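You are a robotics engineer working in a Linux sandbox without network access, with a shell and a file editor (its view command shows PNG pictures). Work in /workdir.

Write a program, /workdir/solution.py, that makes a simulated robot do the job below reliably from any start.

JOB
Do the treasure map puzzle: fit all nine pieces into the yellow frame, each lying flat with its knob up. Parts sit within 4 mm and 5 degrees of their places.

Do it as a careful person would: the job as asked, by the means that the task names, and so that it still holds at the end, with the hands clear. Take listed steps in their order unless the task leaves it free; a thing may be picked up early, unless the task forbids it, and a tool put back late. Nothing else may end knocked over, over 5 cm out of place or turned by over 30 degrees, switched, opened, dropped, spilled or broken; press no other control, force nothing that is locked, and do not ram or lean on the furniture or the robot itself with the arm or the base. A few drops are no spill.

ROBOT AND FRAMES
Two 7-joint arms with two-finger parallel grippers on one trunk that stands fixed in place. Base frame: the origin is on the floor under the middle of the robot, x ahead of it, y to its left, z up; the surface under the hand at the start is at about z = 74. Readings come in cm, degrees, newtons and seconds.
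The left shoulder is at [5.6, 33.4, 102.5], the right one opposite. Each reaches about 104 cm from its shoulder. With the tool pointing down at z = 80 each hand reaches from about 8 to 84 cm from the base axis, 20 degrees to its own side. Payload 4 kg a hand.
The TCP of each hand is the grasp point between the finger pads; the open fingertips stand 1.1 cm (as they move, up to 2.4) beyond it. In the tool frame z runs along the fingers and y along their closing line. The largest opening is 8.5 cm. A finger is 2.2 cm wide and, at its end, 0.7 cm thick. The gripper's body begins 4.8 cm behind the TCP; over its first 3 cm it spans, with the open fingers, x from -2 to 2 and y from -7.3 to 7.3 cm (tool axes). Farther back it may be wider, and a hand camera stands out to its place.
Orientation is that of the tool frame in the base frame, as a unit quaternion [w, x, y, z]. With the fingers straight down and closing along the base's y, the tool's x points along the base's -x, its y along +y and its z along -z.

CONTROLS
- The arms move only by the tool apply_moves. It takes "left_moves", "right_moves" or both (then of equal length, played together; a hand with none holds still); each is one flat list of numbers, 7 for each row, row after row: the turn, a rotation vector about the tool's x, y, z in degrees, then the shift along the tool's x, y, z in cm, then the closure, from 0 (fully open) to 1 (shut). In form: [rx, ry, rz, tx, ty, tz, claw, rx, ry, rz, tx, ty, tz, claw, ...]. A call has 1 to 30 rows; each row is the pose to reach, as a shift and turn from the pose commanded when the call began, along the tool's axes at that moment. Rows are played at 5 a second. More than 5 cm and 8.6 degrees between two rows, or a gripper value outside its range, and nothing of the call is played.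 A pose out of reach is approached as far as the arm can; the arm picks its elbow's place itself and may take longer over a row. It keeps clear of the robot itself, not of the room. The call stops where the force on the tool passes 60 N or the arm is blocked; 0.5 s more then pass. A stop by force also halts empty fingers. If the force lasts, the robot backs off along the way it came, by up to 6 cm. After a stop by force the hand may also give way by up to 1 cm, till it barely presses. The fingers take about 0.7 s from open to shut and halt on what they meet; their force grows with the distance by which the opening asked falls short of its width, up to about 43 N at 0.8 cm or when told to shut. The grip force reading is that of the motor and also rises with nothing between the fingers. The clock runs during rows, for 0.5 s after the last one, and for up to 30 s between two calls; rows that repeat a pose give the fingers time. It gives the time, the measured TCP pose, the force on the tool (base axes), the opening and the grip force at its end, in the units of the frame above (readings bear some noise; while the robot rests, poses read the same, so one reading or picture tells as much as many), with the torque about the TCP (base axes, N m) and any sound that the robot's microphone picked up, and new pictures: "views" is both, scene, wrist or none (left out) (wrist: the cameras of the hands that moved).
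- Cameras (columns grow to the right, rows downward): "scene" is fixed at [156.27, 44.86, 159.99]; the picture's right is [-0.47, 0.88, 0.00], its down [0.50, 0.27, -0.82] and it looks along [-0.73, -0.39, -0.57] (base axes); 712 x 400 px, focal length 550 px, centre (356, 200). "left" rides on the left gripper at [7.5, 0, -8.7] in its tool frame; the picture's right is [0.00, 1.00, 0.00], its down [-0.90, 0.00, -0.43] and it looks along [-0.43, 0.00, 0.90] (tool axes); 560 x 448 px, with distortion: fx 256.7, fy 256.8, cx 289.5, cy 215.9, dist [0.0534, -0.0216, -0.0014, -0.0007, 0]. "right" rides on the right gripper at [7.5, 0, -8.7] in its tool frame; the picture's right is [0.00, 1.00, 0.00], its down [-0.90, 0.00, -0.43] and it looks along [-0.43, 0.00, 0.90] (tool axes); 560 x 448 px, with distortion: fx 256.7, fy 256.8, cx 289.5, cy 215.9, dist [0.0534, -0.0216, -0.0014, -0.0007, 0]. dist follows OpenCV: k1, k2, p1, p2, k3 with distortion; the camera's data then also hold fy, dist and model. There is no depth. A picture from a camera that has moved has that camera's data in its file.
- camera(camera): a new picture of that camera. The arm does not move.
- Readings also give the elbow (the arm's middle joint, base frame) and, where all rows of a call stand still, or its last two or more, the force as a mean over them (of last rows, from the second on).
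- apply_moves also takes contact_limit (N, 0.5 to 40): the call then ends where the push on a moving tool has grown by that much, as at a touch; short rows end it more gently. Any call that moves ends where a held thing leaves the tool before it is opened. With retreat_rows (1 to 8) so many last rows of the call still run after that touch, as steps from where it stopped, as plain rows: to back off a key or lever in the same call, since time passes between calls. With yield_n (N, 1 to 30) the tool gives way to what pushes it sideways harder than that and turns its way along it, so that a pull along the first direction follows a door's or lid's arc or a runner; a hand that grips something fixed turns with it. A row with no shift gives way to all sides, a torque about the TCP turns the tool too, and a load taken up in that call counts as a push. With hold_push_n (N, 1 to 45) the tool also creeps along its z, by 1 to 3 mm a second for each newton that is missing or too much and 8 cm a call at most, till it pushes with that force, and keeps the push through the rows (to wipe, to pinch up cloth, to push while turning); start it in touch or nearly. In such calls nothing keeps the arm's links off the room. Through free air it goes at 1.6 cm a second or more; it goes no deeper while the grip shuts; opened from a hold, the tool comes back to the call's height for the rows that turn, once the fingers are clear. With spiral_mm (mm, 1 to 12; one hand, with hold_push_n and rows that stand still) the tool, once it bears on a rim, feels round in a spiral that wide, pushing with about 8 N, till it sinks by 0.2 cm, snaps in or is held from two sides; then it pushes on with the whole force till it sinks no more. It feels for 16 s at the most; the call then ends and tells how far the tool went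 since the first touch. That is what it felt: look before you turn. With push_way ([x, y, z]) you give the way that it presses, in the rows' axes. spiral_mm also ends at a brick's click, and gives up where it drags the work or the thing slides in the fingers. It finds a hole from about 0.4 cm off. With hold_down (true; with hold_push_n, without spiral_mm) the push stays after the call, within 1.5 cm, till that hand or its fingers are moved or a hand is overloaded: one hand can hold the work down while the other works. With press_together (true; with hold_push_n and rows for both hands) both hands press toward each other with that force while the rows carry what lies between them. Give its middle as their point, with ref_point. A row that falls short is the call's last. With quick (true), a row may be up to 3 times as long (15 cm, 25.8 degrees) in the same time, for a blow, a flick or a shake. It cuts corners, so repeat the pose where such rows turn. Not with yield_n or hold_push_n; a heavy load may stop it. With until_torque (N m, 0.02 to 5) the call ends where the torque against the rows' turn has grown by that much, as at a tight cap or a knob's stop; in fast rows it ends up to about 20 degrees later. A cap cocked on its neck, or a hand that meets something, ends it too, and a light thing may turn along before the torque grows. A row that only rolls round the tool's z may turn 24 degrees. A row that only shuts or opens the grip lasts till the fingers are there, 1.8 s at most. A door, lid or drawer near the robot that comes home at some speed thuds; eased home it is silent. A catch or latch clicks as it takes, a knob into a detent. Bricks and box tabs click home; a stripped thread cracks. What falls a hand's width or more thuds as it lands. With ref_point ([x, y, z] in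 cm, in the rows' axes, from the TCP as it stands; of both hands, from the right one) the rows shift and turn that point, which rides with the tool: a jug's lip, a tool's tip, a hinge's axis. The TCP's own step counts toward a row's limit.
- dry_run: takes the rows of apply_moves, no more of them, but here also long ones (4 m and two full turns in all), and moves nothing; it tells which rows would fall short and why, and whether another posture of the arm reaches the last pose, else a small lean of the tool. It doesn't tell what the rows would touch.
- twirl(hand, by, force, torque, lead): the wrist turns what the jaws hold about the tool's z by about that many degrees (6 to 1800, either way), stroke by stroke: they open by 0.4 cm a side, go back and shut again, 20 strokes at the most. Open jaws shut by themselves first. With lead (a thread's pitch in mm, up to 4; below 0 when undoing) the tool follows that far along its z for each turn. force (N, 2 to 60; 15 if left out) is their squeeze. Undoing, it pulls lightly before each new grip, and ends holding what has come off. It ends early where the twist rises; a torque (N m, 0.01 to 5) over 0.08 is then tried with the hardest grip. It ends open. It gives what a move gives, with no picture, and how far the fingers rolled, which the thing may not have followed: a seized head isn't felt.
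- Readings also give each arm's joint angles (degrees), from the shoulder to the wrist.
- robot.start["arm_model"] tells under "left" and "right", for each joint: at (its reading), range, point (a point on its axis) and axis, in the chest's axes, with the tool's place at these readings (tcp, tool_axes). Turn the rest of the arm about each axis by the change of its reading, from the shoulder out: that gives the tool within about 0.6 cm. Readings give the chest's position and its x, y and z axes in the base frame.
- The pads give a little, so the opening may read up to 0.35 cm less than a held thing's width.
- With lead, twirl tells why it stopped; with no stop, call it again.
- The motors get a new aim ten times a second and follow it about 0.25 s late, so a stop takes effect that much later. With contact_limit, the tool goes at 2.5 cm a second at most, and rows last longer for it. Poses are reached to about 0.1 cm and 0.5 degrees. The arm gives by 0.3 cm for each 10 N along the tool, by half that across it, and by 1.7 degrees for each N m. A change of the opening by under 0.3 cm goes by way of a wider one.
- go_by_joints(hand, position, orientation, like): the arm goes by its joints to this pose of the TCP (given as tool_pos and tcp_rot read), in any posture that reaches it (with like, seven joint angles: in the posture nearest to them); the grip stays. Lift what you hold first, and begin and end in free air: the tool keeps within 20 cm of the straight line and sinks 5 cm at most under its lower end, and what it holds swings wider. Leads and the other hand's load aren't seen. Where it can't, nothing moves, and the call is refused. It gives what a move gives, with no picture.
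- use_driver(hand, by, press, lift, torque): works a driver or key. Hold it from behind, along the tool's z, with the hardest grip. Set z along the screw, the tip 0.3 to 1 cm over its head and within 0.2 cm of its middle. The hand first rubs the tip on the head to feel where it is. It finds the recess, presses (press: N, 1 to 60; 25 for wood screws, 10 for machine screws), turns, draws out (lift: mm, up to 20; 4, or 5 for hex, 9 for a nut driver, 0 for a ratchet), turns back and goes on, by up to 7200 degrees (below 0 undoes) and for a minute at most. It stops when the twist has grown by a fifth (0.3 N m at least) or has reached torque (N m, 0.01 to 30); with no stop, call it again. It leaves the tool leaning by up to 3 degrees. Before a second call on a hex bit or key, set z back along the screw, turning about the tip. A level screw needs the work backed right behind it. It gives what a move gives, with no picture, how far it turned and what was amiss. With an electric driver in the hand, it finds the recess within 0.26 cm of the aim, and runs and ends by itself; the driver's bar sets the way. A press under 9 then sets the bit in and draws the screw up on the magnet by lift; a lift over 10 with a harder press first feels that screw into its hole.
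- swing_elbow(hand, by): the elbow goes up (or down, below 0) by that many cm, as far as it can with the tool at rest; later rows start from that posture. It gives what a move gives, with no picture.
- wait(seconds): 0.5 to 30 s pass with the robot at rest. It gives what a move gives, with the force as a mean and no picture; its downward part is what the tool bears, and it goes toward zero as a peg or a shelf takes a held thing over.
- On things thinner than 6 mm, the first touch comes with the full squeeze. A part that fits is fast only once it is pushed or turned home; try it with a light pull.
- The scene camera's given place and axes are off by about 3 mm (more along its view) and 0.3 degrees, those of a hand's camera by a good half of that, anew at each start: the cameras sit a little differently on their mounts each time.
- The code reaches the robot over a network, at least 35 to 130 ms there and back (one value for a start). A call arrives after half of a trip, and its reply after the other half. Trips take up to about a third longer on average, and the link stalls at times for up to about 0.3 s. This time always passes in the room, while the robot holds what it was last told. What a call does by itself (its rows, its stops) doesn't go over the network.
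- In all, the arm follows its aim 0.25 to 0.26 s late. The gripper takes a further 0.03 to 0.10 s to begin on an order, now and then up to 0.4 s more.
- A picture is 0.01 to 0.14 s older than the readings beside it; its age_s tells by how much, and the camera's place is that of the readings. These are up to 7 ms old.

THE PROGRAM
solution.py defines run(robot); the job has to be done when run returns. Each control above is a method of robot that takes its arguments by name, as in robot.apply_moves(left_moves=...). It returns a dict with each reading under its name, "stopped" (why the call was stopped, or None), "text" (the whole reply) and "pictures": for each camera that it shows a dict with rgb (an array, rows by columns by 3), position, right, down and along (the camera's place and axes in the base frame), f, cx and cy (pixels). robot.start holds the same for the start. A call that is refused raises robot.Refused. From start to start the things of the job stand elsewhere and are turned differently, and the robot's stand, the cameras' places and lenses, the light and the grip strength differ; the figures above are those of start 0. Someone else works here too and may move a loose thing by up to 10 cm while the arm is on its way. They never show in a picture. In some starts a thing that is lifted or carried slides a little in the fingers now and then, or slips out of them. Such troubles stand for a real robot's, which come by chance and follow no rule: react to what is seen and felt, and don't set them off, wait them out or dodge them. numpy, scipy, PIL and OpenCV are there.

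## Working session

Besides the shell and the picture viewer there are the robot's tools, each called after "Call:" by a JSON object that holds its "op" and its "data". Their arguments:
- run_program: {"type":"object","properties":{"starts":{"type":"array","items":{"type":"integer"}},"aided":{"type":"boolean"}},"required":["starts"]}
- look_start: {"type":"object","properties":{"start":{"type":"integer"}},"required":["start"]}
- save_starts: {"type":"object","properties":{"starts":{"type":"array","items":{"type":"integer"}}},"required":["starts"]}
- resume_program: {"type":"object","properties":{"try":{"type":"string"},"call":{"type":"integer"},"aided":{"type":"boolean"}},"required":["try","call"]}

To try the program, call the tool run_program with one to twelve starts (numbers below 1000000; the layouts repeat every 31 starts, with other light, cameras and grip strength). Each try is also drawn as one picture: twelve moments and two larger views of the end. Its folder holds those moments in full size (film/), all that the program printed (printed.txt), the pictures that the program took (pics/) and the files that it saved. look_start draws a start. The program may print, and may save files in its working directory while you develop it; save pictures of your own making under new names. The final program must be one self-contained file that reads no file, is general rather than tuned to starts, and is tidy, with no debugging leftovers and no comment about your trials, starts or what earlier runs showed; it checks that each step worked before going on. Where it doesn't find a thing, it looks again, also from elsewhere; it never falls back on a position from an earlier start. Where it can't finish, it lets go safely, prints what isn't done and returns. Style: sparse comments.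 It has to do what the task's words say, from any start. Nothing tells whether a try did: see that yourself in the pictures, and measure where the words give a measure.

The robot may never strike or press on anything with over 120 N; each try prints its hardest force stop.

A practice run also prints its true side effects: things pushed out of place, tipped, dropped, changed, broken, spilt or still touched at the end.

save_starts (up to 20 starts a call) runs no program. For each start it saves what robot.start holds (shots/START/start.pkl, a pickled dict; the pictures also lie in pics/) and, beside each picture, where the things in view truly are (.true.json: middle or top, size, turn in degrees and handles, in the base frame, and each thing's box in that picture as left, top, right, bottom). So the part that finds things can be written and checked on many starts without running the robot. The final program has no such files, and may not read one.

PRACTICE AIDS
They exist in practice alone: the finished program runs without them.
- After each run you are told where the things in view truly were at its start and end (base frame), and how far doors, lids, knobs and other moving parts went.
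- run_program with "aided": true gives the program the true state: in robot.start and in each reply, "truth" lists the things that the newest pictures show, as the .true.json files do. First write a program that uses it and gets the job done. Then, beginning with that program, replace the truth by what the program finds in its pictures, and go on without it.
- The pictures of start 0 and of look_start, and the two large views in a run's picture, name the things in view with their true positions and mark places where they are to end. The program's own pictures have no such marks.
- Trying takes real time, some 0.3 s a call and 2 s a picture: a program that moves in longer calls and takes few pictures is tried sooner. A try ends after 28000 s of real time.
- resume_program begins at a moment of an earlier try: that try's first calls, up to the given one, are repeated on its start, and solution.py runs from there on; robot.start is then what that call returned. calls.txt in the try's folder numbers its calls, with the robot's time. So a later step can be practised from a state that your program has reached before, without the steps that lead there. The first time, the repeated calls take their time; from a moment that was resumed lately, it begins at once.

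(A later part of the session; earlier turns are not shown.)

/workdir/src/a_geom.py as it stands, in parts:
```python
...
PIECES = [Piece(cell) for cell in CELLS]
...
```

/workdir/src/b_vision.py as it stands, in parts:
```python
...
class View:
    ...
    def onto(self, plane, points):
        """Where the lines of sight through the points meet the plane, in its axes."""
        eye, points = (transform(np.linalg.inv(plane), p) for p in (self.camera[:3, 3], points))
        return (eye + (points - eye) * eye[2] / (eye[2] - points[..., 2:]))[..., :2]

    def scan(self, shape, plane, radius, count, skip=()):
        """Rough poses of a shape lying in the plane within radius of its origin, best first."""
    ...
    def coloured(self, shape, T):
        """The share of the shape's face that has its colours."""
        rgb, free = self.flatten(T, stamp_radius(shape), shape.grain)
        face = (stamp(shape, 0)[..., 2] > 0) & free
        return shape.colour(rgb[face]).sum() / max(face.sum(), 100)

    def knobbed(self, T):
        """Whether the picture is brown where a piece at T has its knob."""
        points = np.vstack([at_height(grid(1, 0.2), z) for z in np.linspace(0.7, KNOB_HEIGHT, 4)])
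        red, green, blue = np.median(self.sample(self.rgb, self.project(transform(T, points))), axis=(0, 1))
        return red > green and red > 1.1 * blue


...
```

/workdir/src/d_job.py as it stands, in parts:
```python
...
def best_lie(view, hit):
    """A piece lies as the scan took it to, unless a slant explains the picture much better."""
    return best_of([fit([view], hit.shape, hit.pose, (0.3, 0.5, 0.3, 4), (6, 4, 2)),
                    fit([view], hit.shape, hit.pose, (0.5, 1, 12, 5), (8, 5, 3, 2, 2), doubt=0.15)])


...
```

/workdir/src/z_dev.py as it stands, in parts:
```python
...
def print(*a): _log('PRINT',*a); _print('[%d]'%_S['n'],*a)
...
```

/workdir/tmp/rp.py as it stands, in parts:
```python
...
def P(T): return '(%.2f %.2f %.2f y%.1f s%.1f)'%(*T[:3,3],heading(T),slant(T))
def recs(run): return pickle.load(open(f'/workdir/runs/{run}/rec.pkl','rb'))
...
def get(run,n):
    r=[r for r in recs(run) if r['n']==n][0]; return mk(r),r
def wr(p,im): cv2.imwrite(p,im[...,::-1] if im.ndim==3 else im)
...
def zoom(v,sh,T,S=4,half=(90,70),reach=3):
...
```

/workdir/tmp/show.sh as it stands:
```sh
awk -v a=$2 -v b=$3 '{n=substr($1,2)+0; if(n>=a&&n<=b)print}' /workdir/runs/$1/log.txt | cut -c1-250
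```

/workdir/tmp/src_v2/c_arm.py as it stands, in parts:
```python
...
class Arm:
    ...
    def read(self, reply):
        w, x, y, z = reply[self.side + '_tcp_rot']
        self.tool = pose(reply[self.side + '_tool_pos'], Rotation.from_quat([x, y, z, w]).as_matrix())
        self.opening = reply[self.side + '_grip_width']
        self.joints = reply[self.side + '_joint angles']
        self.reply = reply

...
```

```bash
cd /workdir && bash tmp/show.sh 012_start6 59 97; echo; bash tmp/show.sh 012_start6 260 319; echo; bash tmp/show.sh 012_start5 156 167; cat tmp/rp.py
```

```text
[59 155s] PRINT DROP 1 at [60.81 -3.56] in frame [-6.65  0.03]
[59 155s] PRINT Setback: test drop
[61 159s]    frame True q 0.88 0.88 (61.46 -10.15 75.40 y-84.1 s0.1) TRUE(61.40 -10.10 75.40 y-84.0 s0.0) tilt 0
[62 160s] recognise r 20 1 [60.77 -3.52 75.4 ] 2:0.94 7:0.51 0:0.42 5:0.42 7:0.41 6:0.37 6:0.35
[62 160s]       7 (60.90 -2.23 75.27 y-81.9 s0.0) TRUE(55.99 29.95 75.37 y-166.0 s0.0) tilt 0
[62 160s]       2 (58.35 10.29 75.33 y91.9 s0.0) TRUE(58.29 10.12 75.37 y92.0 s0.0) tilt 0
[62 160s] recognise r 20 2 [60.77 -3.52 74.6 ] 1:0.85 1:0.70 1:0.24 1:0.14 1:0.11 1:0.10
[62 160s] recognise r 2.2 666 [ 56.77 -15.52  76.71] 1:0.58 1:0.49
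[63 168s] recognise r 20 1 [60.77 -3.52 75.4 ] 2:0.92 6:0.73 2:0.60 8:0.50 0:0.47 0:0.46 1:0.36
[63 168s]       2 (58.32 10.33 75.42 y91.8 s0.0) TRUE(58.29 10.12 75.37 y92.0 s0.0) tilt 0
[63 168s] recognise r 20 2 [60.77 -3.52 74.6 ] 1:0.79 1:0.33 1:0.24 1:0.21 1:0.15 1:0.07
[63 168s] recognise r 2.2 666 [ 56.77 -15.52  76.71] 1:0.30 1:0.29
[64 177s] recognise r 20 1 [60.77 -3.52 75.4 ] 2:0.95 0:0.81 2:0.73 1:0.72 6:0.56 1:0.49 6:0.45
[64 177s] recognise r 20 2 [60.77 -3.52 74.6 ] 1:0.84 1:0.49 1:0.27 1:0.11
[64 177s] recognise r 2.2 666 [ 56.77 -15.52  76.71] 1:0.49 1:0.47
[65 186s] recognise r 20 1 [ 61.46 -40.15  75.4 ] 6:0.93 0:0.89 2:0.51 8:0.46 8:0.40 6:0.39 2:0.38
[65 186s]       6 (67.44 -32.03 75.49 y-65.0 s0.0) TRUE(67.27 -32.13 75.37 y-65.0 s0.0) tilt 0
[65 186s]       0 (69.07 -46.07 75.47 y113.7 s0.0) TRUE(68.91 -45.99 75.37 y114.0 s0.0) tilt 0
[65 186s] recognise r 20 2 [ 61.46 -40.15  74.6 ] 1:0.19 1:0.18 1:0.17 1:0.07 1:0.05 1:0.05
[67 194s] recognise r 20 1 [61.46 19.85 75.4 ] 7:0.96 8:0.90 2:0.89 5:0.89 7:0.75 5:0.47 2:0.47
[67 194s]       7 (55.82 30.06 75.55 y-165.6 s0.0) TRUE(55.99 29.95 75.37 y-166.0 s0.0) tilt 0
[67 194s]       8 (57.79 19.83 75.34 y-148.4 s0.0) TRUE(57.97 19.79 75.37 y-148.0 s0.0) tilt 0
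[67 194s]       2 (58.12 10.02 75.24 y91.8 s0.0) TRUE(58.29 10.12 75.37 y92.0 s0.0) tilt 0
[67 194s]       5 (67.68 20.18 75.45 y51.6 s0.0) TRUE(67.77 20.09 75.37 y52.0 s0.0) tilt 0
[67 194s] recognise r 20 2 [61.46 19.85 74.6 ] 1:0.18 1:0.07
[69 203s] recognise r 20 1 [ 61.46 -10.15  75.4 ] 2:0.82 0:0.63 8:0.44 7:0.33 6:0.33 2:0.31 6:0.30
[69 203s]       2 (58.33 10.14 75.61 y91.6 s0.0) TRUE(58.29 10.12 75.37 y92.0 s0.0) tilt 0
[69 203s] recognise r 20 2 [ 61.46 -10.15  74.6 ] 1:0.75 1:0.36 1:0.35 1:0.26 1:0.21 1:0.13
[71 211s] recognise r 20 1 [58.46 37.85 75.4 ] 5:0.92 7:0.91 8:0.90 7:0.71 8:0.48 6:0.47 2:0.47
[71 211s]       5 (67.76 20.01 75.42 y51.7 s0.0) TRUE(67.77 20.09 75.37 y52.0 s0.0) tilt 0
[71 211s]       7 (55.85 29.93 75.41 y-165.6 s0.0) TRUE(55.99 29.95 75.37 y-166.0 s0.0) tilt 0
[71 211s]       8 (57.85 19.62 75.37 y-148.3 s0.0) TRUE(57.97 19.79 75.37 y-148.0 s0.0) tilt 0
[71 211s] recognise r 20 2 [58.46 37.85 74.6 ] 1:0.19 1:0.17 1:0.14 1:0.12 1:0.04
[73 218s] recognise r 20 1 [ 58.46 -58.15  75.4 ] 0:0.87 2:0.40 8:0.39 6:0.38 6:0.38 8:0.37 1:0.37
[73 218s]       0 (69.05 -45.95 75.49 y113.8 s0.0) TRUE(68.91 -45.99 75.37 y114.0 s0.0) tilt 0
[73 218s] recognise r 20 2 [ 58.46 -58.15  74.6 ] 1:0.14 1:0.14 1:0.11 1:0.10 1:0.06
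[74 222s] recognise r 20 1 [ 73.46 -30.15  75.4 ] 6:0.94 0:0.89 8:0.51 2:0.43 6:0.41 6:0.40 2:0.39
[74 222s]       6 (67.34 -32.10 75.44 y-65.0 s0.0) TRUE(67.27 -32.13 75.37 y-65.0 s0.0) tilt 0
[74 222s]       0 (68.96 -46.13 75.47 y113.6 s0.0) TRUE(68.91 -45.99 75.37 y114.0 s0.0) tilt 0
[74 222s] recognise r 20 2 [ 73.46 -30.15  74.6 ] 1:0.31 1:0.24 1:0.20 1:0.13 1:0.07 1:0.06
[76 232s] recognise r 20 1 [73.46  9.85 75.4 ] 2:0.96 5:0.92 6:0.48 1:0.41 0:0.37 8:0.36 8:0.35
[76 232s]       2 (58.03 10.22 75.37 y91.9 s0.0) TRUE(58.29 10.12 75.37 y92.0 s0.0) tilt 0
[76 232s]       5 (67.63 20.31 75.46 y51.5 s0.0) TRUE(67.77 20.09 75.37 y52.0 s0.0) tilt 0
[76 232s] recognise r 20 2 [73.46  9.85 74.6 ] 1:0.25 1:0.23 1:0.20 1:0.13 1:0.12 1:0.11
[78 241s] recognise r 20 1 [ 49.46 -30.15  75.4 ] 1:0.49 6:0.42 2:0.40 7:0.38 5:0.36 6:0.30 2:0.26
[78 241s] recognise r 20 2 [ 49.46 -30.15  74.6 ] 1:0.56 1:0.43
[80 249s] recognise r 20 1 [49.46  9.85 75.4 ] 7:0.92 2:0.91 8:0.88 5:0.82 7:0.67 8:0.47 5:0.47
[80 249s]       7 (55.86 30.04 75.62 y-165.6 s0.0) TRUE(55.99 29.95 75.37 y-166.0 s0.0) tilt 0
[80 249s]       2 (58.31 10.16 75.32 y91.8 s0.0) TRUE(58.29 10.12 75.37 y92.0 s0.0) tilt 0
[80 249s]       8 (57.92 19.90 75.41 y-148.3 s0.0) TRUE(57.97 19.79 75.37 y-148.0 s0.0) tilt 0
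[80 249s]       5 (67.85 20.26 75.38 y51.5 s0.0) TRUE(67.77 20.09 75.37 y52.0 s0.0) tilt 0
[80 249s] recognise r 20 2 [49.46  9.85 74.6 ] 1:0.12 1:0.11 1:0.11 1:0.11 1:0.10 1:0.08
[82 258s] recognise r 20 1 [ 61.46 -40.15  75.4 ] 6:0.92 0:0.89 2:0.52 8:0.44 6:0.40 2:0.40 8:0.39
[82 258s]       6 (67.41 -32.03 75.48 y-65.0 s0.0) TRUE(67.27 -32.13 75.37 y-65.0 s0.0) tilt 0
[82 258s]       0 (69.03 -46.07 75.47 y113.8 s0.0) TRUE(68.91 -45.99 75.37 y114.0 s0.0) tilt 0
[82 258s] recognise r 20 2 [ 61.46 -40.15  74.6 ] 1:0.17 1:0.11 1:0.09 1:0.08 1:0.08 1:0.07
[82 258s] recognise r 2.2 666 [ 57.46 -52.15  76.71] 1:0.30 1:0.28
[84 270s] recognise r 20 1 [61.46 19.85 75.4 ] 8:0.93 2:0.92 7:0.92 5:0.90 7:0.67 2:0.51 6:0.48
[84 270s]       8 (57.80 19.88 75.38 y-148.4 s0.0) TRUE(57.97 19.79 75.37 y-148.0 s0.0) tilt 0
[84 270s]       2 (58.13 10.09 75.24 y91.8 s0.0) TRUE(58.29 10.12 75.37 y92.0 s0.0) tilt 0
[84 270s]       7 (55.83 30.12 75.51 y-165.6 s0.0) TRUE(55.99 29.95 75.37 y-166.0 s0.0) tilt 0
[84 270s]       5 (67.69 20.22 75.47 y52.1 s0.0) TRUE(67.77 20.09 75.37 y52.0 s0.0) tilt 0
[84 270s] recognise r 20 2 [61.46 19.85 74.6 ] 1:0.19 1:0.14 1:0.12 1:0.07 1:0.06 1:0.03
[84 270s] recognise r 2.2 666 [57.46  7.85 76.71] 1:0.28 1:0.25
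[86 283s] recognise r 20 1 [ 61.46 -10.15  75.4 ] 0:0.87 2:0.74 6:0.73 8:0.67 2:0.54 7:0.44 8:0.41
[86 283s] recognise r 20 2 [ 61.46 -10.15  74.6 ] 1:0.63 1:0.31 1:0.30 1:0.28 1:0.17 1:0.16
[86 283s] recognise r 2.2 666 [ 57.46 -22.15  76.71] 1:0.73 1:0.72
[86 283s]       1 (60.81 -2.07 77.06 y-84.5 s27.6) TRUE(60.74 -2.02 77.17 y-83.0 s0.0) tilt 28
[86 283s] PRINT   found (60.81 -2.07 77.06 y-84.5 s27.6) TRUE(60.74 -2.02 77.17 y-83.0 s0.0) tilt 28
[89 295s] EXAMINE 1 0.66 0.66 0.66 0.65 0.65 0.60 0.53 0.49 0.41 0.24 (60.80 -2.27 77.44 y-84.5 s28.3) TRUE(60.74 -2.02 77.17 y-83.0 s0.0) tilt 28
[89 295s] PRINT   examined (60.80 -2.27 77.44 y-84.5 s28.3)
[89 295s] == PIECE 1 right cost 1.3 tilt 20 twist 57 62 stretch 66 52 goal (56.79 -10.39 75.32 y-84.1 s0.0)
[90 301s] recognise r 1.6 1 [60.8  -2.27 77.44] 0:0.18 6:0.18
[90 301s] PRINT Setback: the piece of row 3, column 2 does not lie as it did
[91 305s]    frame True q 0.88 0.88 (61.45 -10.13 75.41 y-84.1 s0.1) TRUE(61.40 -10.10 75.40 y-84.0 s0.0) tilt 0
[92 306s] recognise r 20 1 [60.8  -2.27 75.4 ] 2:0.94 7:0.49 0:0.46 7:0.43 5:0.43 6:0.39 1:0.37
[92 306s]       2 (58.35 10.30 75.34 y92.0 s0.0) TRUE(58.29 10.12 75.37 y92.0 s0.0) tilt 0
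[92 306s] recognise r 20 2 [60.8  -2.27 74.6 ] 1:0.36 1:0.36 1:0.35 1:0.31 1:0.27 1:0.07
[92 306s] recognise r 2.2 666 [ 56.8  -14.27  76.71] 1:0.69 1:0.67
[92 306s]       1 (60.85 -2.25 76.96 y-84.5 s27.2) TRUE(60.74 -2.02 77.17 y-83.0 s0.0) tilt 28
[95 317s] EXAMINE 1 0.65 0.63 0.63 0.63 0.62 0.56 0.50 0.43 0.29 0.20 (60.79 -2.28 77.44 y-84.8 s28.2) TRUE(60.74 -2.02 77.17 y-83.0 s0.0) tilt 28
[95 317s] PRINT   examined (60.79 -2.28 77.44 y-84.8 s28.2)
[95 317s] == PIECE 1 right cost 2.1 tilt 20 twist 38 42 stretch 64 49 goal (56.78 -10.38 75.32 y-84.1 s0.0)
[96 322s] recognise r 1.6 1 [60.79 -2.28 77.44] 6:0.27 2:0.17
[96 322s] PRINT Setback: the piece of row 3, column 2 does not lie as it did
[97 325s]    frame True q 0.88 0.88 (61.46 -10.14 75.40 y-84.1 s0.1) TRUE(61.40 -10.10 75.40 y-84.0 s0.0) tilt 0

[260 762s] PRINT DROP 2 at [58.73 -3.3 ] in frame [-7.12 -2.05]
[260 762s] PRINT Setback: test drop
[263 768s]    frame True q 0.79 0.79 (61.53 -10.15 75.37 y-83.9 s0.1) TRUE(61.50 -10.10 75.40 y-84.0 s0.0) tilt 0
[264 770s] recognise r 20 1 [58.7  -3.32 75.4 ] 1:0.65 6:0.52 2:0.49 6:0.49 7:0.39 2:0.39 7:0.36
[264 770s]       6 (65.42 -3.79 75.40 y-84.1 s0.0) TRUE(67.27 -32.13 75.37 y-65.0 s0.0) tilt 0
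[264 770s]       1 (64.61 -7.44 75.51 y-118.8 s9.6) TRUE(64.51 -7.35 75.77 y-118.0 s0.0) tilt 11
[264 770s] recognise r 20 2 [58.7  -3.32 74.6 ] 2:0.45 2:0.40 2:0.30 2:0.29 2:0.25 2:0.23
[264 770s] recognise r 2.2 666 [ 54.7  -15.32  76.71] 2:0.85 2:0.70
[264 770s]       2 (58.71 -2.61 76.55 y91.0 s22.0) TRUE(58.50 -2.39 77.47 y91.0 s0.0) tilt 24
[264 770s] PRINT   found (58.71 -2.61 76.55 y91.0 s22.0) TRUE(58.50 -2.39 77.47 y91.0 s0.0) tilt 24
[267 779s] EXAMINE 2 0.61 0.59 0.59 0.58 0.52 0.50 0.43 0.37 0.25 0.18 (58.63 -2.69 77.43 y90.2 s25.1) TRUE(58.50 -2.39 77.47 y91.0 s0.0) tilt 24
[267 779s] PRINT   examined (58.63 -2.69 77.43 y90.2 s25.1)
[267 779s] == PIECE 2 right cost 4.5 tilt 20 twist 55 -108 stretch 63 59 goal (57.33 -16.61 75.32 y-83.9 s0.0)
[268 785s] recognise r 1.6 1 [58.63 -2.69 77.43] 2:0.80 6:0.41
[268 785s]       2 (58.60 -2.84 77.26 y90.4 s25.1) TRUE(58.50 -2.39 77.47 y91.0 s0.0) tilt 24
[269 788s]    lower touched True tips 77.75 F [-0.2, -0.7, -0.2]
[271 791s]    picked w 1.22 (58.62 -2.77 77.39 y90.6 s25.1) grip err [-0.04  0.06  0.11  0.11 -0.16  0.45] j [27.7, 55.6, -11.4, 64.1, 16.0, 63.5, 44.5]
[274 800s]    frame True q 0.88 0.88 (61.50 -10.05 75.42 y-83.8 s0.0) TRUE(61.50 -10.10 75.40 y-84.0 s0.0) tilt 0
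[274 800s]    sight SLID q firm 0.19 level 0.72 tilt 0.54 moved [ 0.09 -0.06 -0.39 -0.02 -0.   -8.24] to slot [ 0.11 -0.11  4.12  0.    0.02 -8.26] (57.42 -16.62 79.44 y-92.1 s0.0) TRUE(57.38 -16.71 79.57 y-92.0 s0.0) tilt 6
[275 804s]    frame True q 0.83 0.81 (61.47 -10.06 75.42 y-83.8 s0.0) TRUE(61.50 -10.10 75.40 y-84.0 s0.0) tilt 0
[275 804s]    sight q firm 0.77 level 0.66 tilt 0.53 moved [-0.01 -0.01  0.   -0.02 -0.   -0.22] to slot [ 0.08  0.03  1.11 -0.06 -0.16 -0.21] (57.36 -16.49 76.43 y-84.0 s0.2) TRUE(57.34 -16.52 76.57 y-84.0 s0.0) tilt 7
[276 806s]    lower touched True tips 76.48 F [-0.6, -0.5, 0.0] err [ 0.04 -0.01  0.41 -0.06 -0.16 -0.21]
[277 810s]    WIGGLE 0.12 [ 0.01  0.02 -0.09  0.16  0.02  0.25]
[279 813s]    lower touched True tips 75.33 F [0.5, -0.8, 0.2]
[280 814s]    frame True q 0.86 0.87 (61.49 -10.07 75.42 y-83.8 s0.0) TRUE(61.50 -10.10 75.40 y-84.0 s0.0) tilt 0
[280 814s]    sits 2 True q 0.83 [-0.07  0.04 -0.02 -0.89] (57.24 -16.49 75.30 y-84.6 s0.0) TRUE(57.23 -16.52 75.27 y-85.0 s0.0) tilt 0
[282 823s] == PIECE 6 right cost 5.6 tilt 20 twist 70 -9 stretch 64 58 goal (59.49 9.93 75.40 y-150.0 s0.0)
[285 836s] recognise r 1.6 1 [65.42 -3.79 75.4 ] 6:0.40 7:0.34
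[285 836s] PRINT Setback: the piece of row 1, column 1 does not lie as it did
[286 840s]    frame True q 0.88 0.88 (61.51 -10.12 75.38 y-83.8 s0.0) TRUE(61.50 -10.10 75.40 y-84.0 s0.0) tilt 0
[287 842s] recognise r 20 1 [65.42 -3.79 75.4 ] 1:0.73 6:0.57 1:0.56 6:0.48 7:0.42 7:0.41 6:0.28
[287 842s]       6 (65.53 -3.78 75.43 y-84.2 s0.0) TRUE(67.27 -32.13 75.37 y-65.0 s0.0) tilt 0
[287 842s]       1 (64.63 -7.41 75.50 y-118.8 s7.9) TRUE(64.61 -7.35 75.77 y-118.0 s0.0) tilt 11
[290 848s] EXAMINE 6 0.44 0.42 0.39 0.37 0.34 0.30 0.28 0.27 0.24 0.16 (65.65 -3.54 75.93 y-84.1 s7.2) TRUE(67.27 -32.13 75.37 y-65.0 s0.0) tilt 0
[290 848s] PRINT   examined (65.65 -3.54 75.93 y-84.1 s7.2)
[292 859s] == PIECE 6 left cost 2.3 tilt 20 twist -63 8 stretch 65 54 goal (67.51 13.88 75.40 y-0.0 s0.0)
[293 864s] recognise r 1.6 1 [65.65 -3.54 75.93] 6:0.42 7:0.15
[293 864s] PRINT Setback: the piece of row 1, column 1 does not lie as it did
[294 868s]    frame True q 0.87 0.87 (61.36 -10.09 75.39 y-83.9 s0.0) TRUE(61.50 -10.10 75.40 y-84.0 s0.0) tilt 0
[297 880s] recognise r 20 1 [65.65 -3.54 75.4 ] 6:0.57 1:0.56 1:0.48 7:0.48 6:0.45 7:0.41 6:0.33
[297 880s]       6 (65.53 -3.77 75.39 y-84.1 s0.0) TRUE(67.27 -32.13 75.37 y-65.0 s0.0) tilt 0
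[297 880s]       1 (64.60 -7.40 75.47 y-118.9 s7.2) TRUE(64.61 -7.35 75.77 y-118.0 s0.0) tilt 11
[300 886s] EXAMINE 6 0.44 0.41 0.37 0.37 0.36 0.33 0.28 0.25 0.20 0.17 (65.67 -3.55 75.94 y-83.9 s7.2) TRUE(67.27 -32.13 75.37 y-65.0 s0.0) tilt 0
[300 886s] PRINT   examined (65.67 -3.55 75.94 y-83.9 s7.2)
[302 896s] == PIECE 6 left cost 0.1 tilt 20 twist -33 8 stretch 60 54 goal (67.36 13.91 75.40 y-30.0 s0.0)
[303 901s] recognise r 1.6 1 [65.67 -3.55 75.94] 
[303 901s] PRINT Setback: the piece of row 1, column 1 does not lie as it did
[304 903s]    frame True q 0.86 0.86 (61.35 -10.09 75.37 y-83.9 s0.0) TRUE(61.50 -10.10 75.40 y-84.0 s0.0) tilt 0
[307 915s] recognise r 20 1 [65.67 -3.55 75.4 ] 1:0.53 6:0.49 1:0.48 6:0.48 7:0.42 7:0.33 6:0.28
[307 915s]       1 (64.52 -7.43 75.42 y-116.2 s0.0) TRUE(64.61 -7.35 75.77 y-118.0 s0.0) tilt 11
[307 915s] recognise r 20 2 [65.67 -3.55 74.6 ] 6:0.58 6:0.50 6:0.48 6:0.47 6:0.40 6:0.28
[307 915s]       6 (65.62 -3.67 74.80 y-83.9 s0.0) TRUE(67.27 -32.13 75.37 y-65.0 s0.0) tilt 0
[310 922s] EXAMINE 6 0.43 0.42 0.37 0.35 0.33 0.32 0.26 0.24 0.21 0.17 (65.68 -3.54 75.93 y-84.1 s7.6) TRUE(67.27 -32.13 75.37 y-65.0 s0.0) tilt 0
[310 922s] PRINT   examined (65.68 -3.54 75.93 y-84.1 s7.6)
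[312 932s] == PIECE 6 left cost 0.4 tilt 20 twist 43 -6 stretch 61 54 goal (67.35 11.91 75.40 y-120.0 s0.0)
[313 937s] recognise r 1.6 1 [65.68 -3.54 75.93] 
[313 937s] PRINT Setback: the piece of row 1, column 1 does not lie as it did
[314 940s]    frame True q 0.87 0.87 (61.35 -10.09 75.39 y-84.0 s0.0) TRUE(61.50 -10.10 75.40 y-84.0 s0.0) tilt 0
[317 952s] recognise r 20 1 [65.68 -3.54 75.4 ] 1:0.75 6:0.57 1:0.57 6:0.49 7:0.41 6:0.32 7:0.30
[317 952s]       6 (65.54 -3.78 75.39 y-84.2 s0.0) TRUE(67.27 -32.13 75.37 y-65.0 s0.0) tilt 0
[317 952s]       1 (64.62 -7.41 75.47 y-119.0 s7.1) TRUE(64.61 -7.35 75.77 y-118.0 s0.0) tilt 11
[318 954s]    frame True q 0.87 0.87 (61.53 -10.11 75.42 y-83.9 s0.0) TRUE(61.50 -10.10 75.40 y-84.0 s0.0) tilt 0
[318 954s]    sits 8 True q 0.84 [ 0.13 -0.08 -0.   -0.17] (66.89 -15.63 75.32 y-84.0 s0.0) TRUE(66.73 -15.53 75.27 y-84.0 s0.0) tilt 0
[318 954s]    sits 4 True q 0.71 [ 0.14 -0.03  0.   -0.74] (61.47 -10.10 75.32 y-84.6 s0.0) TRUE(61.38 -10.11 75.27 y-85.0 s0.0) tilt 0
[318 954s]    sits 5 True q 0.81 [ 0.09 -0.09 -0.02 -0.84] (62.03 -16.36 75.30 y-84.7 s0.0) TRUE(61.91 -16.32 75.27 y-85.0 s0.0) tilt 0
[318 954s]    sits 0 True q 0.84 [ 0.1   0.01 -0.   -0.2 ] (56.35 -4.46 75.32 y-84.1 s0.0) TRUE(56.32 -4.57 75.27 y-84.0 s0.0) tilt 0
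[318 954s]    sits 3 True q 0.76 [ 0.25  0.01 -0.01 -0.95] (61.14 -3.80 75.31 y-84.8 s0.0) TRUE(61.09 -3.92 75.27 y-85.0 s0.0) tilt 0
[318 954s]    sits 2 True q 0.75 [-0.03 -0.03 -0.02 -0.35] (57.30 -16.61 75.30 y-84.2 s0.0) TRUE(57.23 -16.52 75.27 y-85.0 s0.0) tilt 0
[319 958s] PRINT Not fitted: the piece of row 3, column 2; the piece of row 1, column 1; the piece of row 1, column 2
[319 958s] PRINT worst of 9 xy 31.05 z 0.45 yaw 84.0 tilt 11
[319 958s] PRINT sim 958 real 920 cpu 139 wiggles {0.12: 4} slid 1

[156 391s] recognise r 20 1 [60.84 -2.38 75.4 ] 0:0.56 6:0.53 2:0.51 8:0.48 8:0.46 6:0.45 6:0.42
[156 391s] recognise r 20 2 [60.84 -2.38 74.6 ] 8:0.59 8:0.45 8:0.45 8:0.41 8:0.40 8:0.38
[156 391s] recognise r 2.2 666 [ 56.84 -14.38  76.71] 8:0.71 8:0.71
[156 391s]       8 (61.58 -2.15 77.03 y173.7 s22.8) TRUE(61.65 -2.11 77.17 y170.0 s0.0) tilt 22
[156 391s] PRINT   found (61.58 -2.15 77.03 y173.7 s22.8) TRUE(61.65 -2.11 77.17 y170.0 s0.0) tilt 22
[159 401s] EXAMINE 8 0.69 0.68 0.68 0.67 0.67 0.66 0.63 0.33 0.27 0.24 (61.54 -2.19 77.54 y173.9 s24.3) TRUE(61.65 -2.11 77.17 y170.0 s0.0) tilt 22
[159 401s] PRINT   examined (61.54 -2.19 77.54 y173.9 s24.3)
[159 401s] == PIECE 8 right cost 0.7 tilt 25 twist -7 -3 stretch 65 46 goal (59.47 -7.87 75.32 y172.7 s0.0)
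[160 406s] recognise r 1.6 1 [61.54 -2.19 77.54] 6:0.26 2:0.23
[160 406s] PRINT Setback: the piece of row 1, column 3 does not lie as it did
[161 408s]    frame True q 0.91 0.91 (66.01 -3.85 75.40 y173.0 s0.1) TRUE(66.00 -3.90 75.40 y173.0 s0.0) tilt 0
[162 409s] recognise r 20 1 [61.54 -2.19 75.4 ] 8:0.59 2:0.56 0:0.55 6:0.50 2:0.48 8:0.45 6:0.45
[162 409s] recognise r 20 2 [61.54 -2.19 74.6 ] 8:0.57 8:0.49 8:0.46 8:0.45 8:0.44 8:0.42
[162 409s] recognise r 2.2 666 [ 57.54 -14.19  76.71] 8:0.73 8:0.72
[162 409s]       8 (61.58 -2.14 76.95 y173.5 s22.4) TRUE(61.65 -2.11 77.17 y170.0 s0.0) tilt 22
[165 418s] EXAMINE 8 0.68 0.65 0.63 0.62 0.61 0.60 0.59 0.29 0.25 0.25 (61.52 -2.19 77.53 y173.6 s23.7) TRUE(61.65 -2.11 77.17 y170.0 s0.0) tilt 22
[165 418s] PRINT   examined (61.52 -2.19 77.53 y173.6 s23.7)
[165 418s] == PIECE 8 right cost 3.5 tilt 25 twist -26 -23 stretch 66 47 goal (59.53 -7.70 75.32 y173.0 s0.0)
[166 423s] recognise r 1.6 1 [61.52 -2.19 77.53] 6:0.28 2:0.26
[166 423s] PRINT Setback: the piece of row 1, column 3 does not lie as it did
[167 425s]    frame True q 0.92 0.92 (65.99 -3.88 75.41 y173.0 s0.1) TRUE(66.00 -3.90 75.40 y173.0 s0.0) tilt 0
import sys,pickle,glob,time
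exec(''.join(open('/workdir/src/%s.py'%n).read() for n in ('a_geom','b_vision','c_arm','d_job')))
np.set_printoptions(precision=2,suppress=True,linewidth=200)
def P(T): return '(%.2f %.2f %.2f y%.1f s%.1f)'%(*T[:3,3],heading(T),slant(T))
def recs(run): return pickle.load(open(f'/workdir/runs/{run}/rec.pkl','rb'))
def mk(r):
    pic=dict(r['pic']); pic['rgb']=cv2.imdecode(pic['rgb'],cv2.IMREAD_COLOR)
    return View(pic,r['mount'],r['opening'])
def get(run,n):
    r=[r for r in recs(run) if r['n']==n][0]; return mk(r),r
def wr(p,im): cv2.imwrite(p,im[...,::-1] if im.ndim==3 else im)
def overlay(v,items,scale=1,mask=False):
    im=v.rgb.copy()
    if mask: im[v.free==0]=im[v.free==0]*.6+(70,0,70)
    im=cv2.resize(im,None,fx=scale,fy=scale,interpolation=cv2.INTER_CUBIC).clip(0,255).astype(np.uint8)
    for sh,T in items:
        for p in v.project(transform(T,sh.edges[:,:3])):
            x,y=np.round((p+.5)*scale-.5).astype(int)
            if 0<=y<im.shape[0] and 0<=x<im.shape[1]: im[y,x]=(255,0,0)
    return im
def zoom(v,sh,T,S=4,half=(90,70),reach=3):
    c=np.round(v.project(T[:3,3])).astype(int); x0,y0=c-half
    im=cv2.getRectSubPix(v.rgb.astype(np.uint8),(2*half[0]+1,2*half[1]+1),(float(c[0]),float(c[1]))).astype(float)
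    im=cv2.resize(im*min(2,220/np.percentile(im,98)),None,fx=S,fy=S,interpolation=cv2.INTER_CUBIC).clip(0,255).astype(np.uint8)
    t=v.trace(sh,T,reach)
    f=lambda p:tuple(np.round((p-(x0,y0)+.5)*S-.5).astype(int))
    for p in v.project(transform(T,sh.edges[t.seen,:3])): cv2.circle(im,f(p),1,(255,0,0),-1)
    for p in t.pixels: cv2.circle(im,f(p),1,(255,255,0),-1)
    return im
```

```bash
cd /workdir && cat > tmp/v1.py <<'E'
exec(open('/workdir/tmp/rp.py').read())
ims=[]
for run,n,k in [('012_start6',90,1),('012_start6',96,1),('012_start5',160,8),('012_start5',166,8),('012_start6',264,6),('012_start6',285,6)]:
    v,r=get(run,n)
    print(n,r['by'],P(r['tool']),list(r['loose']))
    ims.append(v.rgb.astype(np.uint8))
wr('/workdir/tmp/v1.png',np.vstack([np.hstack(ims[:3]),np.hstack(ims[3:])]))
E
python3 tmp/v1.py
```

```text
90 pick (60.85 0.66 84.29 y-93.1 s8.4) [6, 0, 8, 2, 7, 5]
96 pick (60.67 0.70 84.29 y-111.3 s12.1) [6, 0, 8, 7, 5, 2]
160 pick (63.90 -1.51 84.75 y-158.4 s2.0) [6, 0, 2]
166 pick (63.67 -1.45 84.72 y-176.8 s6.3) [6, 0, 2]
264 look_round (52.36 -6.87 90.77 y-150.6 s22.1) [6, 7, 1]
285 pick (65.48 -4.38 82.84 y-84.1 s19.8) [7, 1]
```

View /workdir/tmp/v1.png

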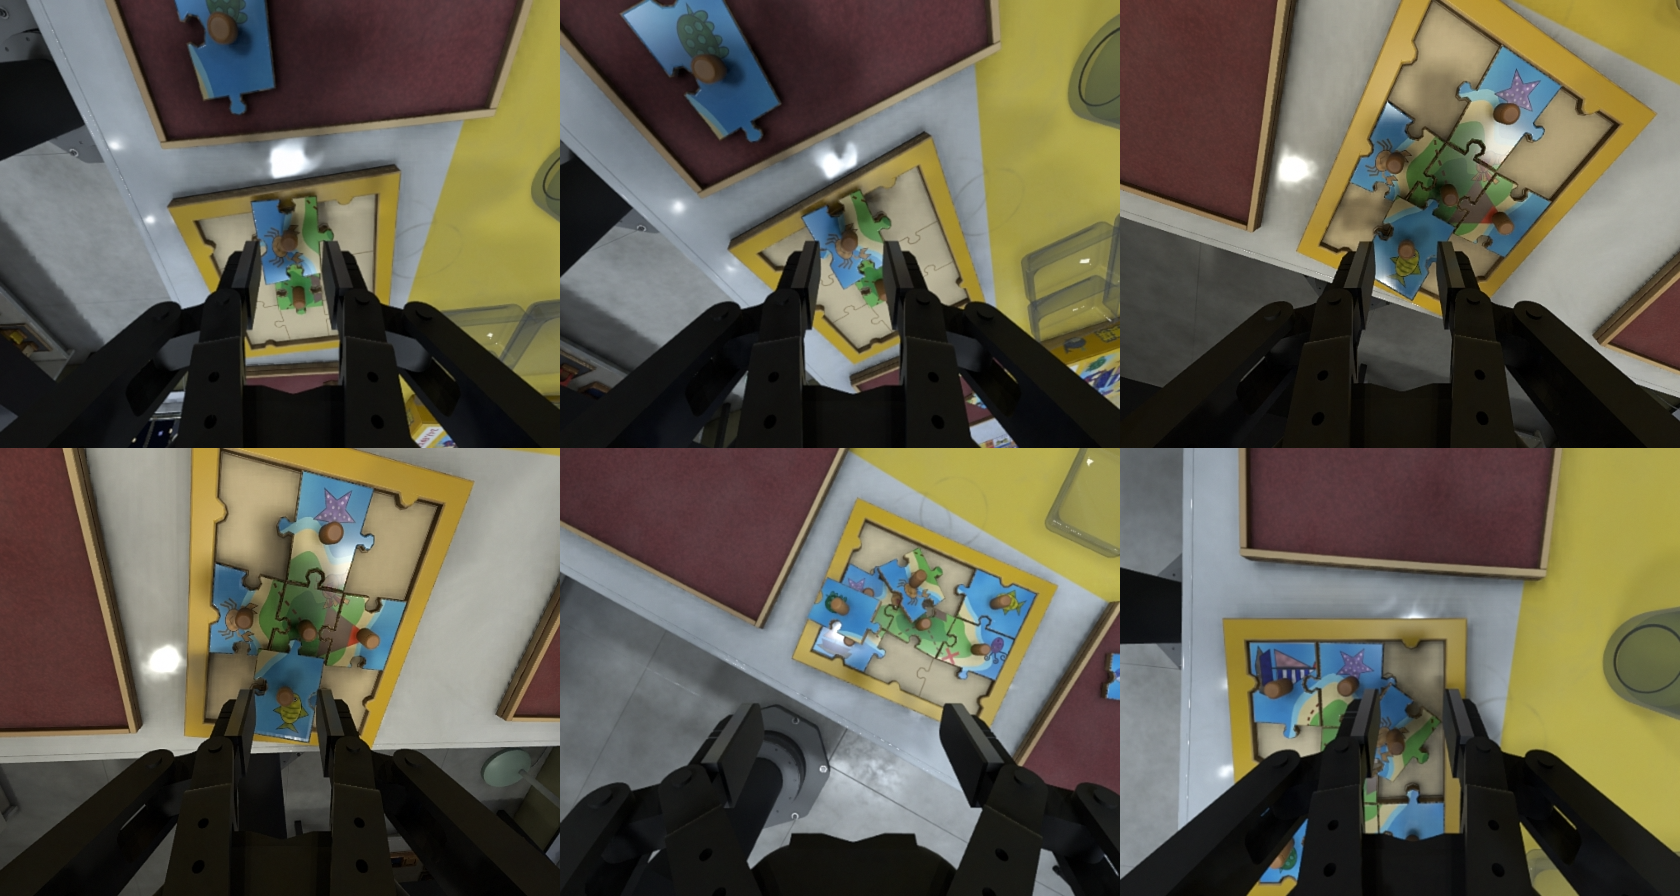

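```bash
cd /workdir && cat > tmp/v2.py <<'E'
exec(open('/workdir/tmp/rp.py').read())
ims=[]
for run,n,k in [('012_start6',90,1),('012_start6',96,1),('012_start5',160,8),('012_start5',166,8)]:
    R=recs(run)
    prev=[r for r in R if r['n']==n-1][0]
    E=max([f for f in prev['fits'] if f[0]==k],key=lambda f:f[2])[1]
    v,r=get(run,n)
    p=PIECES[k]
    skip=[r['frame']@PIECES[s].home for s in r['seated']]
    print(n,P(E),[v.onto(E,T[:3,3]) for T in skip])
    for sk in (skip,()):
        for h in v.scan(p,E,1.6,3,sk): 
            m=best_lie(v,h); print('  ',len(sk),'%.2f'%h.quality,P(h.pose),'->','%.2f'%m.quality,P(m.pose),v.knobbed(m.pose),v.coloured(p,m.pose))
    ims.append(zoom(v,p,E))
wr('/workdir/tmp/v2.png',np.vstack([np.hstack(ims[:2]),np.hstack(ims[2:])]))
E
python3 tmp/v2.py
```

```text
90 (60.80 -2.27 77.44 y-84.5 s28.3) [array([3.76, 0.04]), array([-0.08,  0.1 ])]
   2 0.33 (61.86 -1.11 76.80 y-161.5 s28.3) -> 0.15 (61.82 -1.16 76.92 y-162.3 s28.3) False 0.3151762449705565
   2 0.29 (59.32 -1.71 77.14 y-80.1 s28.3) -> 0.13 (59.30 -1.75 77.21 y-80.8 s28.3) False 0.37930271812673316
   2 0.29 (60.78 -3.69 78.20 y-111.2 s28.3) -> 0.19 (60.76 -3.70 78.22 y-111.6 s28.3) False 0.5310592246266593
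   0 0.64 (60.80 -2.27 77.44 y-84.5 s28.3) -> 0.71 (60.78 -2.33 77.37 y-84.6 s28.3) True 0.5490090674354776
   0 0.50 (61.02 -2.43 77.52 y95.5 s28.3) -> 0.30 (61.02 -2.38 77.49 y94.7 s28.3) True 0.5310073054693882
   0 0.33 (61.86 -1.11 76.80 y-161.5 s28.3) -> 0.15 (61.82 -1.16 76.92 y-162.3 s28.3) False 0.3151762449705565
96 (60.79 -2.28 77.44 y-84.8 s28.2) [array([3.87, 0.33]), array([-0.03,  0.25])]
   2 0.32 (59.82 -0.95 76.74 y-178.4 s28.2) -> 0.14 (59.91 -0.99 76.80 y-179.9 s28.2) False 0.3431071596282521
   2 0.30 (62.02 -0.93 76.69 y-161.6 s28.2) -> 0.12 (61.95 -0.93 76.75 y-161.2 s28.2) False 0.2675600437759664
   2 0.29 (60.81 -0.86 76.68 y7.2 s28.2) -> 0.18 (60.74 -0.89 76.65 y6.4 s28.2) False 0.33691162660897495
   0 0.66 (60.79 -2.28 77.44 y-84.8 s28.2) -> 0.72 (60.77 -2.36 77.37 y-84.7 s28.2) True 0.5390734672546387
   0 0.47 (61.01 -2.44 77.52 y95.2 s28.2) -> 0.34 (61.02 -2.40 77.55 y94.8 s28.2) True 0.5288113030157297
   0 0.38 (60.68 -1.41 76.97 y18.4 s28.2) -> 0.09 (60.57 -1.40 76.94 y18.2 s28.2) False 0.38335664700965827
160 (61.54 -2.19 77.54 y173.9 s24.3) [array([-5.27,  4.97]), array([-5.16,  0.73]), array([-5.23, -3.69]), array([0.21, 0.38]), array([-11.99,   1.34])]
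   5 0.38 (63.10 -1.48 76.76 y-130.5 s24.3) -> 0.22 (63.09 -1.51 76.85 y-130.3 s24.3) False 0.4551627419211648
   5 0.37 (63.00 -2.46 76.94 y169.2 s24.3) -> 0.21 (62.97 -2.44 76.91 y170.4 s24.3) False 0.5307183984870089
   5 0.34 (62.71 -3.40 77.19 y134.0 s24.3) -> 0.19 (62.82 -3.45 77.11 y134.5 s24.3) False 0.4945840470777835
   0 0.65 (61.54 -2.19 77.54 y173.9 s24.3) -> 0.74 (61.39 -2.22 77.43 y173.6 s24.3) True 0.6002472183184313
   0 0.43 (61.01 -1.90 77.72 y-6.1 s24.3) -> 0.54 (61.17 -2.05 77.44 y-6.0 s24.3) True 0.5798382180274566
   0 0.38 (63.10 -1.48 76.76 y-130.5 s24.3) -> 0.22 (63.09 -1.51 76.85 y-130.3 s24.3) False 0.4551627419211648
166 (61.52 -2.19 77.53 y173.6 s23.7) [array([-5.33,  4.86]), array([-5.19,  0.56]), array([-5.23, -3.91]), array([0.19, 0.37]), array([-12.01,   0.97])]
   5 0.33 (62.20 -1.12 77.11 y-100.2 s23.7) -> 0.28 (62.26 -1.31 77.23 y-100.4 s23.7) False 0.4859265868800122
   5 0.33 (62.88 -3.44 77.12 y-41.0 s23.7) -> 0.20 (62.92 -3.40 77.14 y-42.4 s23.7) False 0.4969443463264628
   5 0.32 (62.67 -2.00 77.03 y154.3 s23.7) -> 0.17 (62.65 -2.02 77.06 y154.3 s23.7) False 0.5521648515678002
   0 0.71 (61.52 -2.19 77.53 y173.6 s23.7) -> 0.74 (61.31 -2.22 77.28 y172.9 s20.6) True 0.6443055168030754
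   0 0.47 (60.99 -1.90 77.72 y-6.4 s23.7) -> 0.48 (61.15 -2.03 77.38 y-6.3 s23.7) True 0.6075959806467829
   0 0.33 (62.20 -1.12 77.11 y-100.2 s23.7) -> 0.28 (62.26 -1.31 77.23 y-100.4 s23.7) False 0.4859265868800122
```

View /workdir/tmp/v2.png

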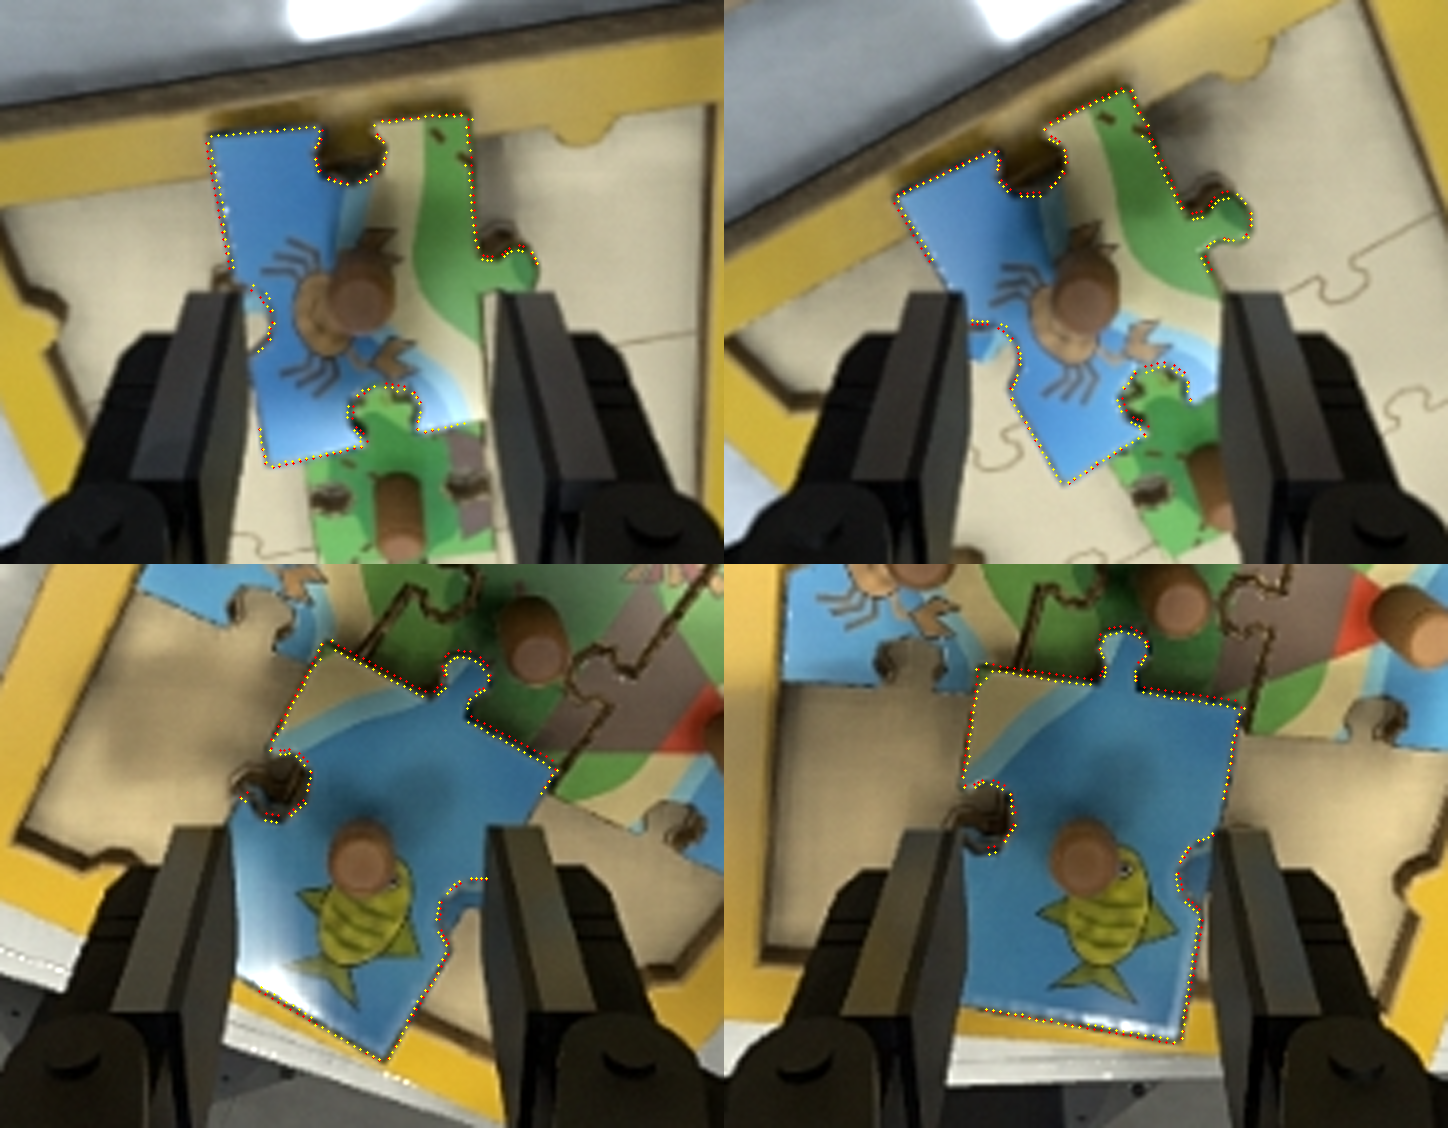

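```bash
cd /workdir && grep -h EXAMINE runs/012_*/log.txt | awk '{print $5}' | sort -n | tr '\n' ' '; echo; grep -h "recognise r 1.6" runs/012_*/log.txt | sed 's/.*\] //' | awk '{print $1}' | cut -d: -f2 | sort -n | tr '\n' ' '; echo; grep -h "recognise r 1.[0-9]" runs/01[01]_*/log.txt runs/009*/log.txt | sed 's/.*\] //' | awk '{print $1}' | cut -d: -f2 | sort -n | head -30 | tr '\n' ' '; echo; grep -h "recognise r 1.[0-9]" runs/01[01]_*/log.txt runs/009*/log.txt | wc -l; cat tmp/u6.py; cat tmp/u11.py
```

```text
0.43 0.44 0.44 0.59 0.59 0.59 0.59 0.61 0.61 0.61 0.62 0.63 0.63 0.64 0.65 0.65 0.65 0.65 0.66 0.66 0.66 0.67 0.67 0.67 0.68 0.68 0.68 0.68 0.68 0.69 0.69 0.69 0.70 0.70 0.71 0.72 0.73 0.74 0.74 0.76 0.84 0.90 
  0.18 0.19 0.20 0.24 0.24 0.24 0.25 0.26 0.26 0.27 0.27 0.28 0.30 0.31 0.40 0.42 0.57 0.64 0.64 0.69 0.69 0.69 0.70 0.70 0.71 0.73 0.73 0.74 0.78 0.79 0.79 0.79 0.80 0.80 0.80 0.81 0.81 0.81 0.82 0.83 0.83 0.83 0.83 0.83 0.84 0.84 0.84 0.85 0.85 0.86 0.86 0.86 0.86 0.87 0.87 0.87 0.87 0.87 0.88 0.88 0.88 0.88 0.88 0.88 0.89 0.89 0.89 0.89 0.90 0.90 0.90 0.90 0.91 0.91 0.91 0.91 0.92 0.92 0.93 0.94 0.94 0.96 
        0.22 0.27 0.31 0.32 0.35 0.36 0.38 0.40 0.41 0.42 0.43 0.45 0.47 0.48 0.48 0.49 0.49 0.51 0.52 0.54 0.56 0.58 
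234
from rp import *
class R: 
    start=pickle.load(open('/workdir/shots/0/start.pkl','rb'))
for run in sys.argv[1:]:
    for r in recs(run):
        if r["by"] not in ("search","look_round"): continue
        v=mk(r); j=Job(R); j.frame=r['frame']; j.seated={PIECES[k] for k in r['seated']}
        d=v.camera[:3,2]+0.2*-v.camera[:3,1]; place=(v.camera[:3,3]+d*(75.4-v.camera[2,3])/d[2])[:2]
        t=time.time()
        j.recognise(v,[pose([*place,ON_TRAY])],20); a=set(j.loose)
        if j.missing(): j.recognise(v,[pose([*place,z]) for z in (ON_TABLE,ON_FRAME)],20,j.missing())
        out=[]
        for p,T in j.loose.items():
            k=PIECES.index(p); tr=r['truth'].get(k)
            ok=tr is not None and apart(tr[0],T)<.8 and abs(wrap(heading(T)-heading(tr[0])))<4
            out.append('%d%s%s'%(k,'' if p in a else '*','' if ok else ' WRONG'+P(T)+(P(tr[0]) if tr else '')))
        print(run,r['n'],'%.1fs'%(time.time()-t),out)
from rp import *
import re
class R: 
    start=pickle.load(open('/workdir/shots/0/start.pkl','rb'))
for run in sys.argv[1:]:
    rs=recs(run)
    for n,k,x,y in re.findall(r'\[(\d+)\] DROP (\d) at \[ *(\S+) +(\S+?) *\]',open(f'/workdir/runs/{run}/printed.txt').read()):
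        n,k=int(n),int(k); lead=np.array([float(x),float(y)])
        vs=[r for r in rs if r['n']>n and r['by'] in('search','look_round')][:3]; tr=vs[0]['truth'][k]
        if tr[1]<15: continue
        for r in vs:
            if r['n']>n+12: break
            v=mk(r); j=Job(R); j.frame=r['frame']; j.seated={PIECES[i] for i in r['seated']}; j.loose={PIECES[i]:T for i,T in r['loose'].items() if i!=k}
            place=lead+(3,-5); t=time.time()
            spots = [spot for spot in grid(3, 4).reshape(-1, 2) if np.linalg.norm(spot) < 13]
            planes = [pose([*place + spot, ON_TRAY + 0.3]) @ lie for spot in spots for lie in LIES[7:]]
            log=[]; f=j.is_piece; j.is_piece=lambda v,m:(log.append(round(float(m.quality),2)),f(v,m))[1]
            j.recognise(v,planes,2.2,[PIECES[k]]); T=j.loose.get(PIECES[k])
            print(run,r['n'],k,'%.0fs'%(time.time()-t),log[:2],P(T) if T is not None else None,'TRUE',P(tr[0]),tr[1],flush=True)
```

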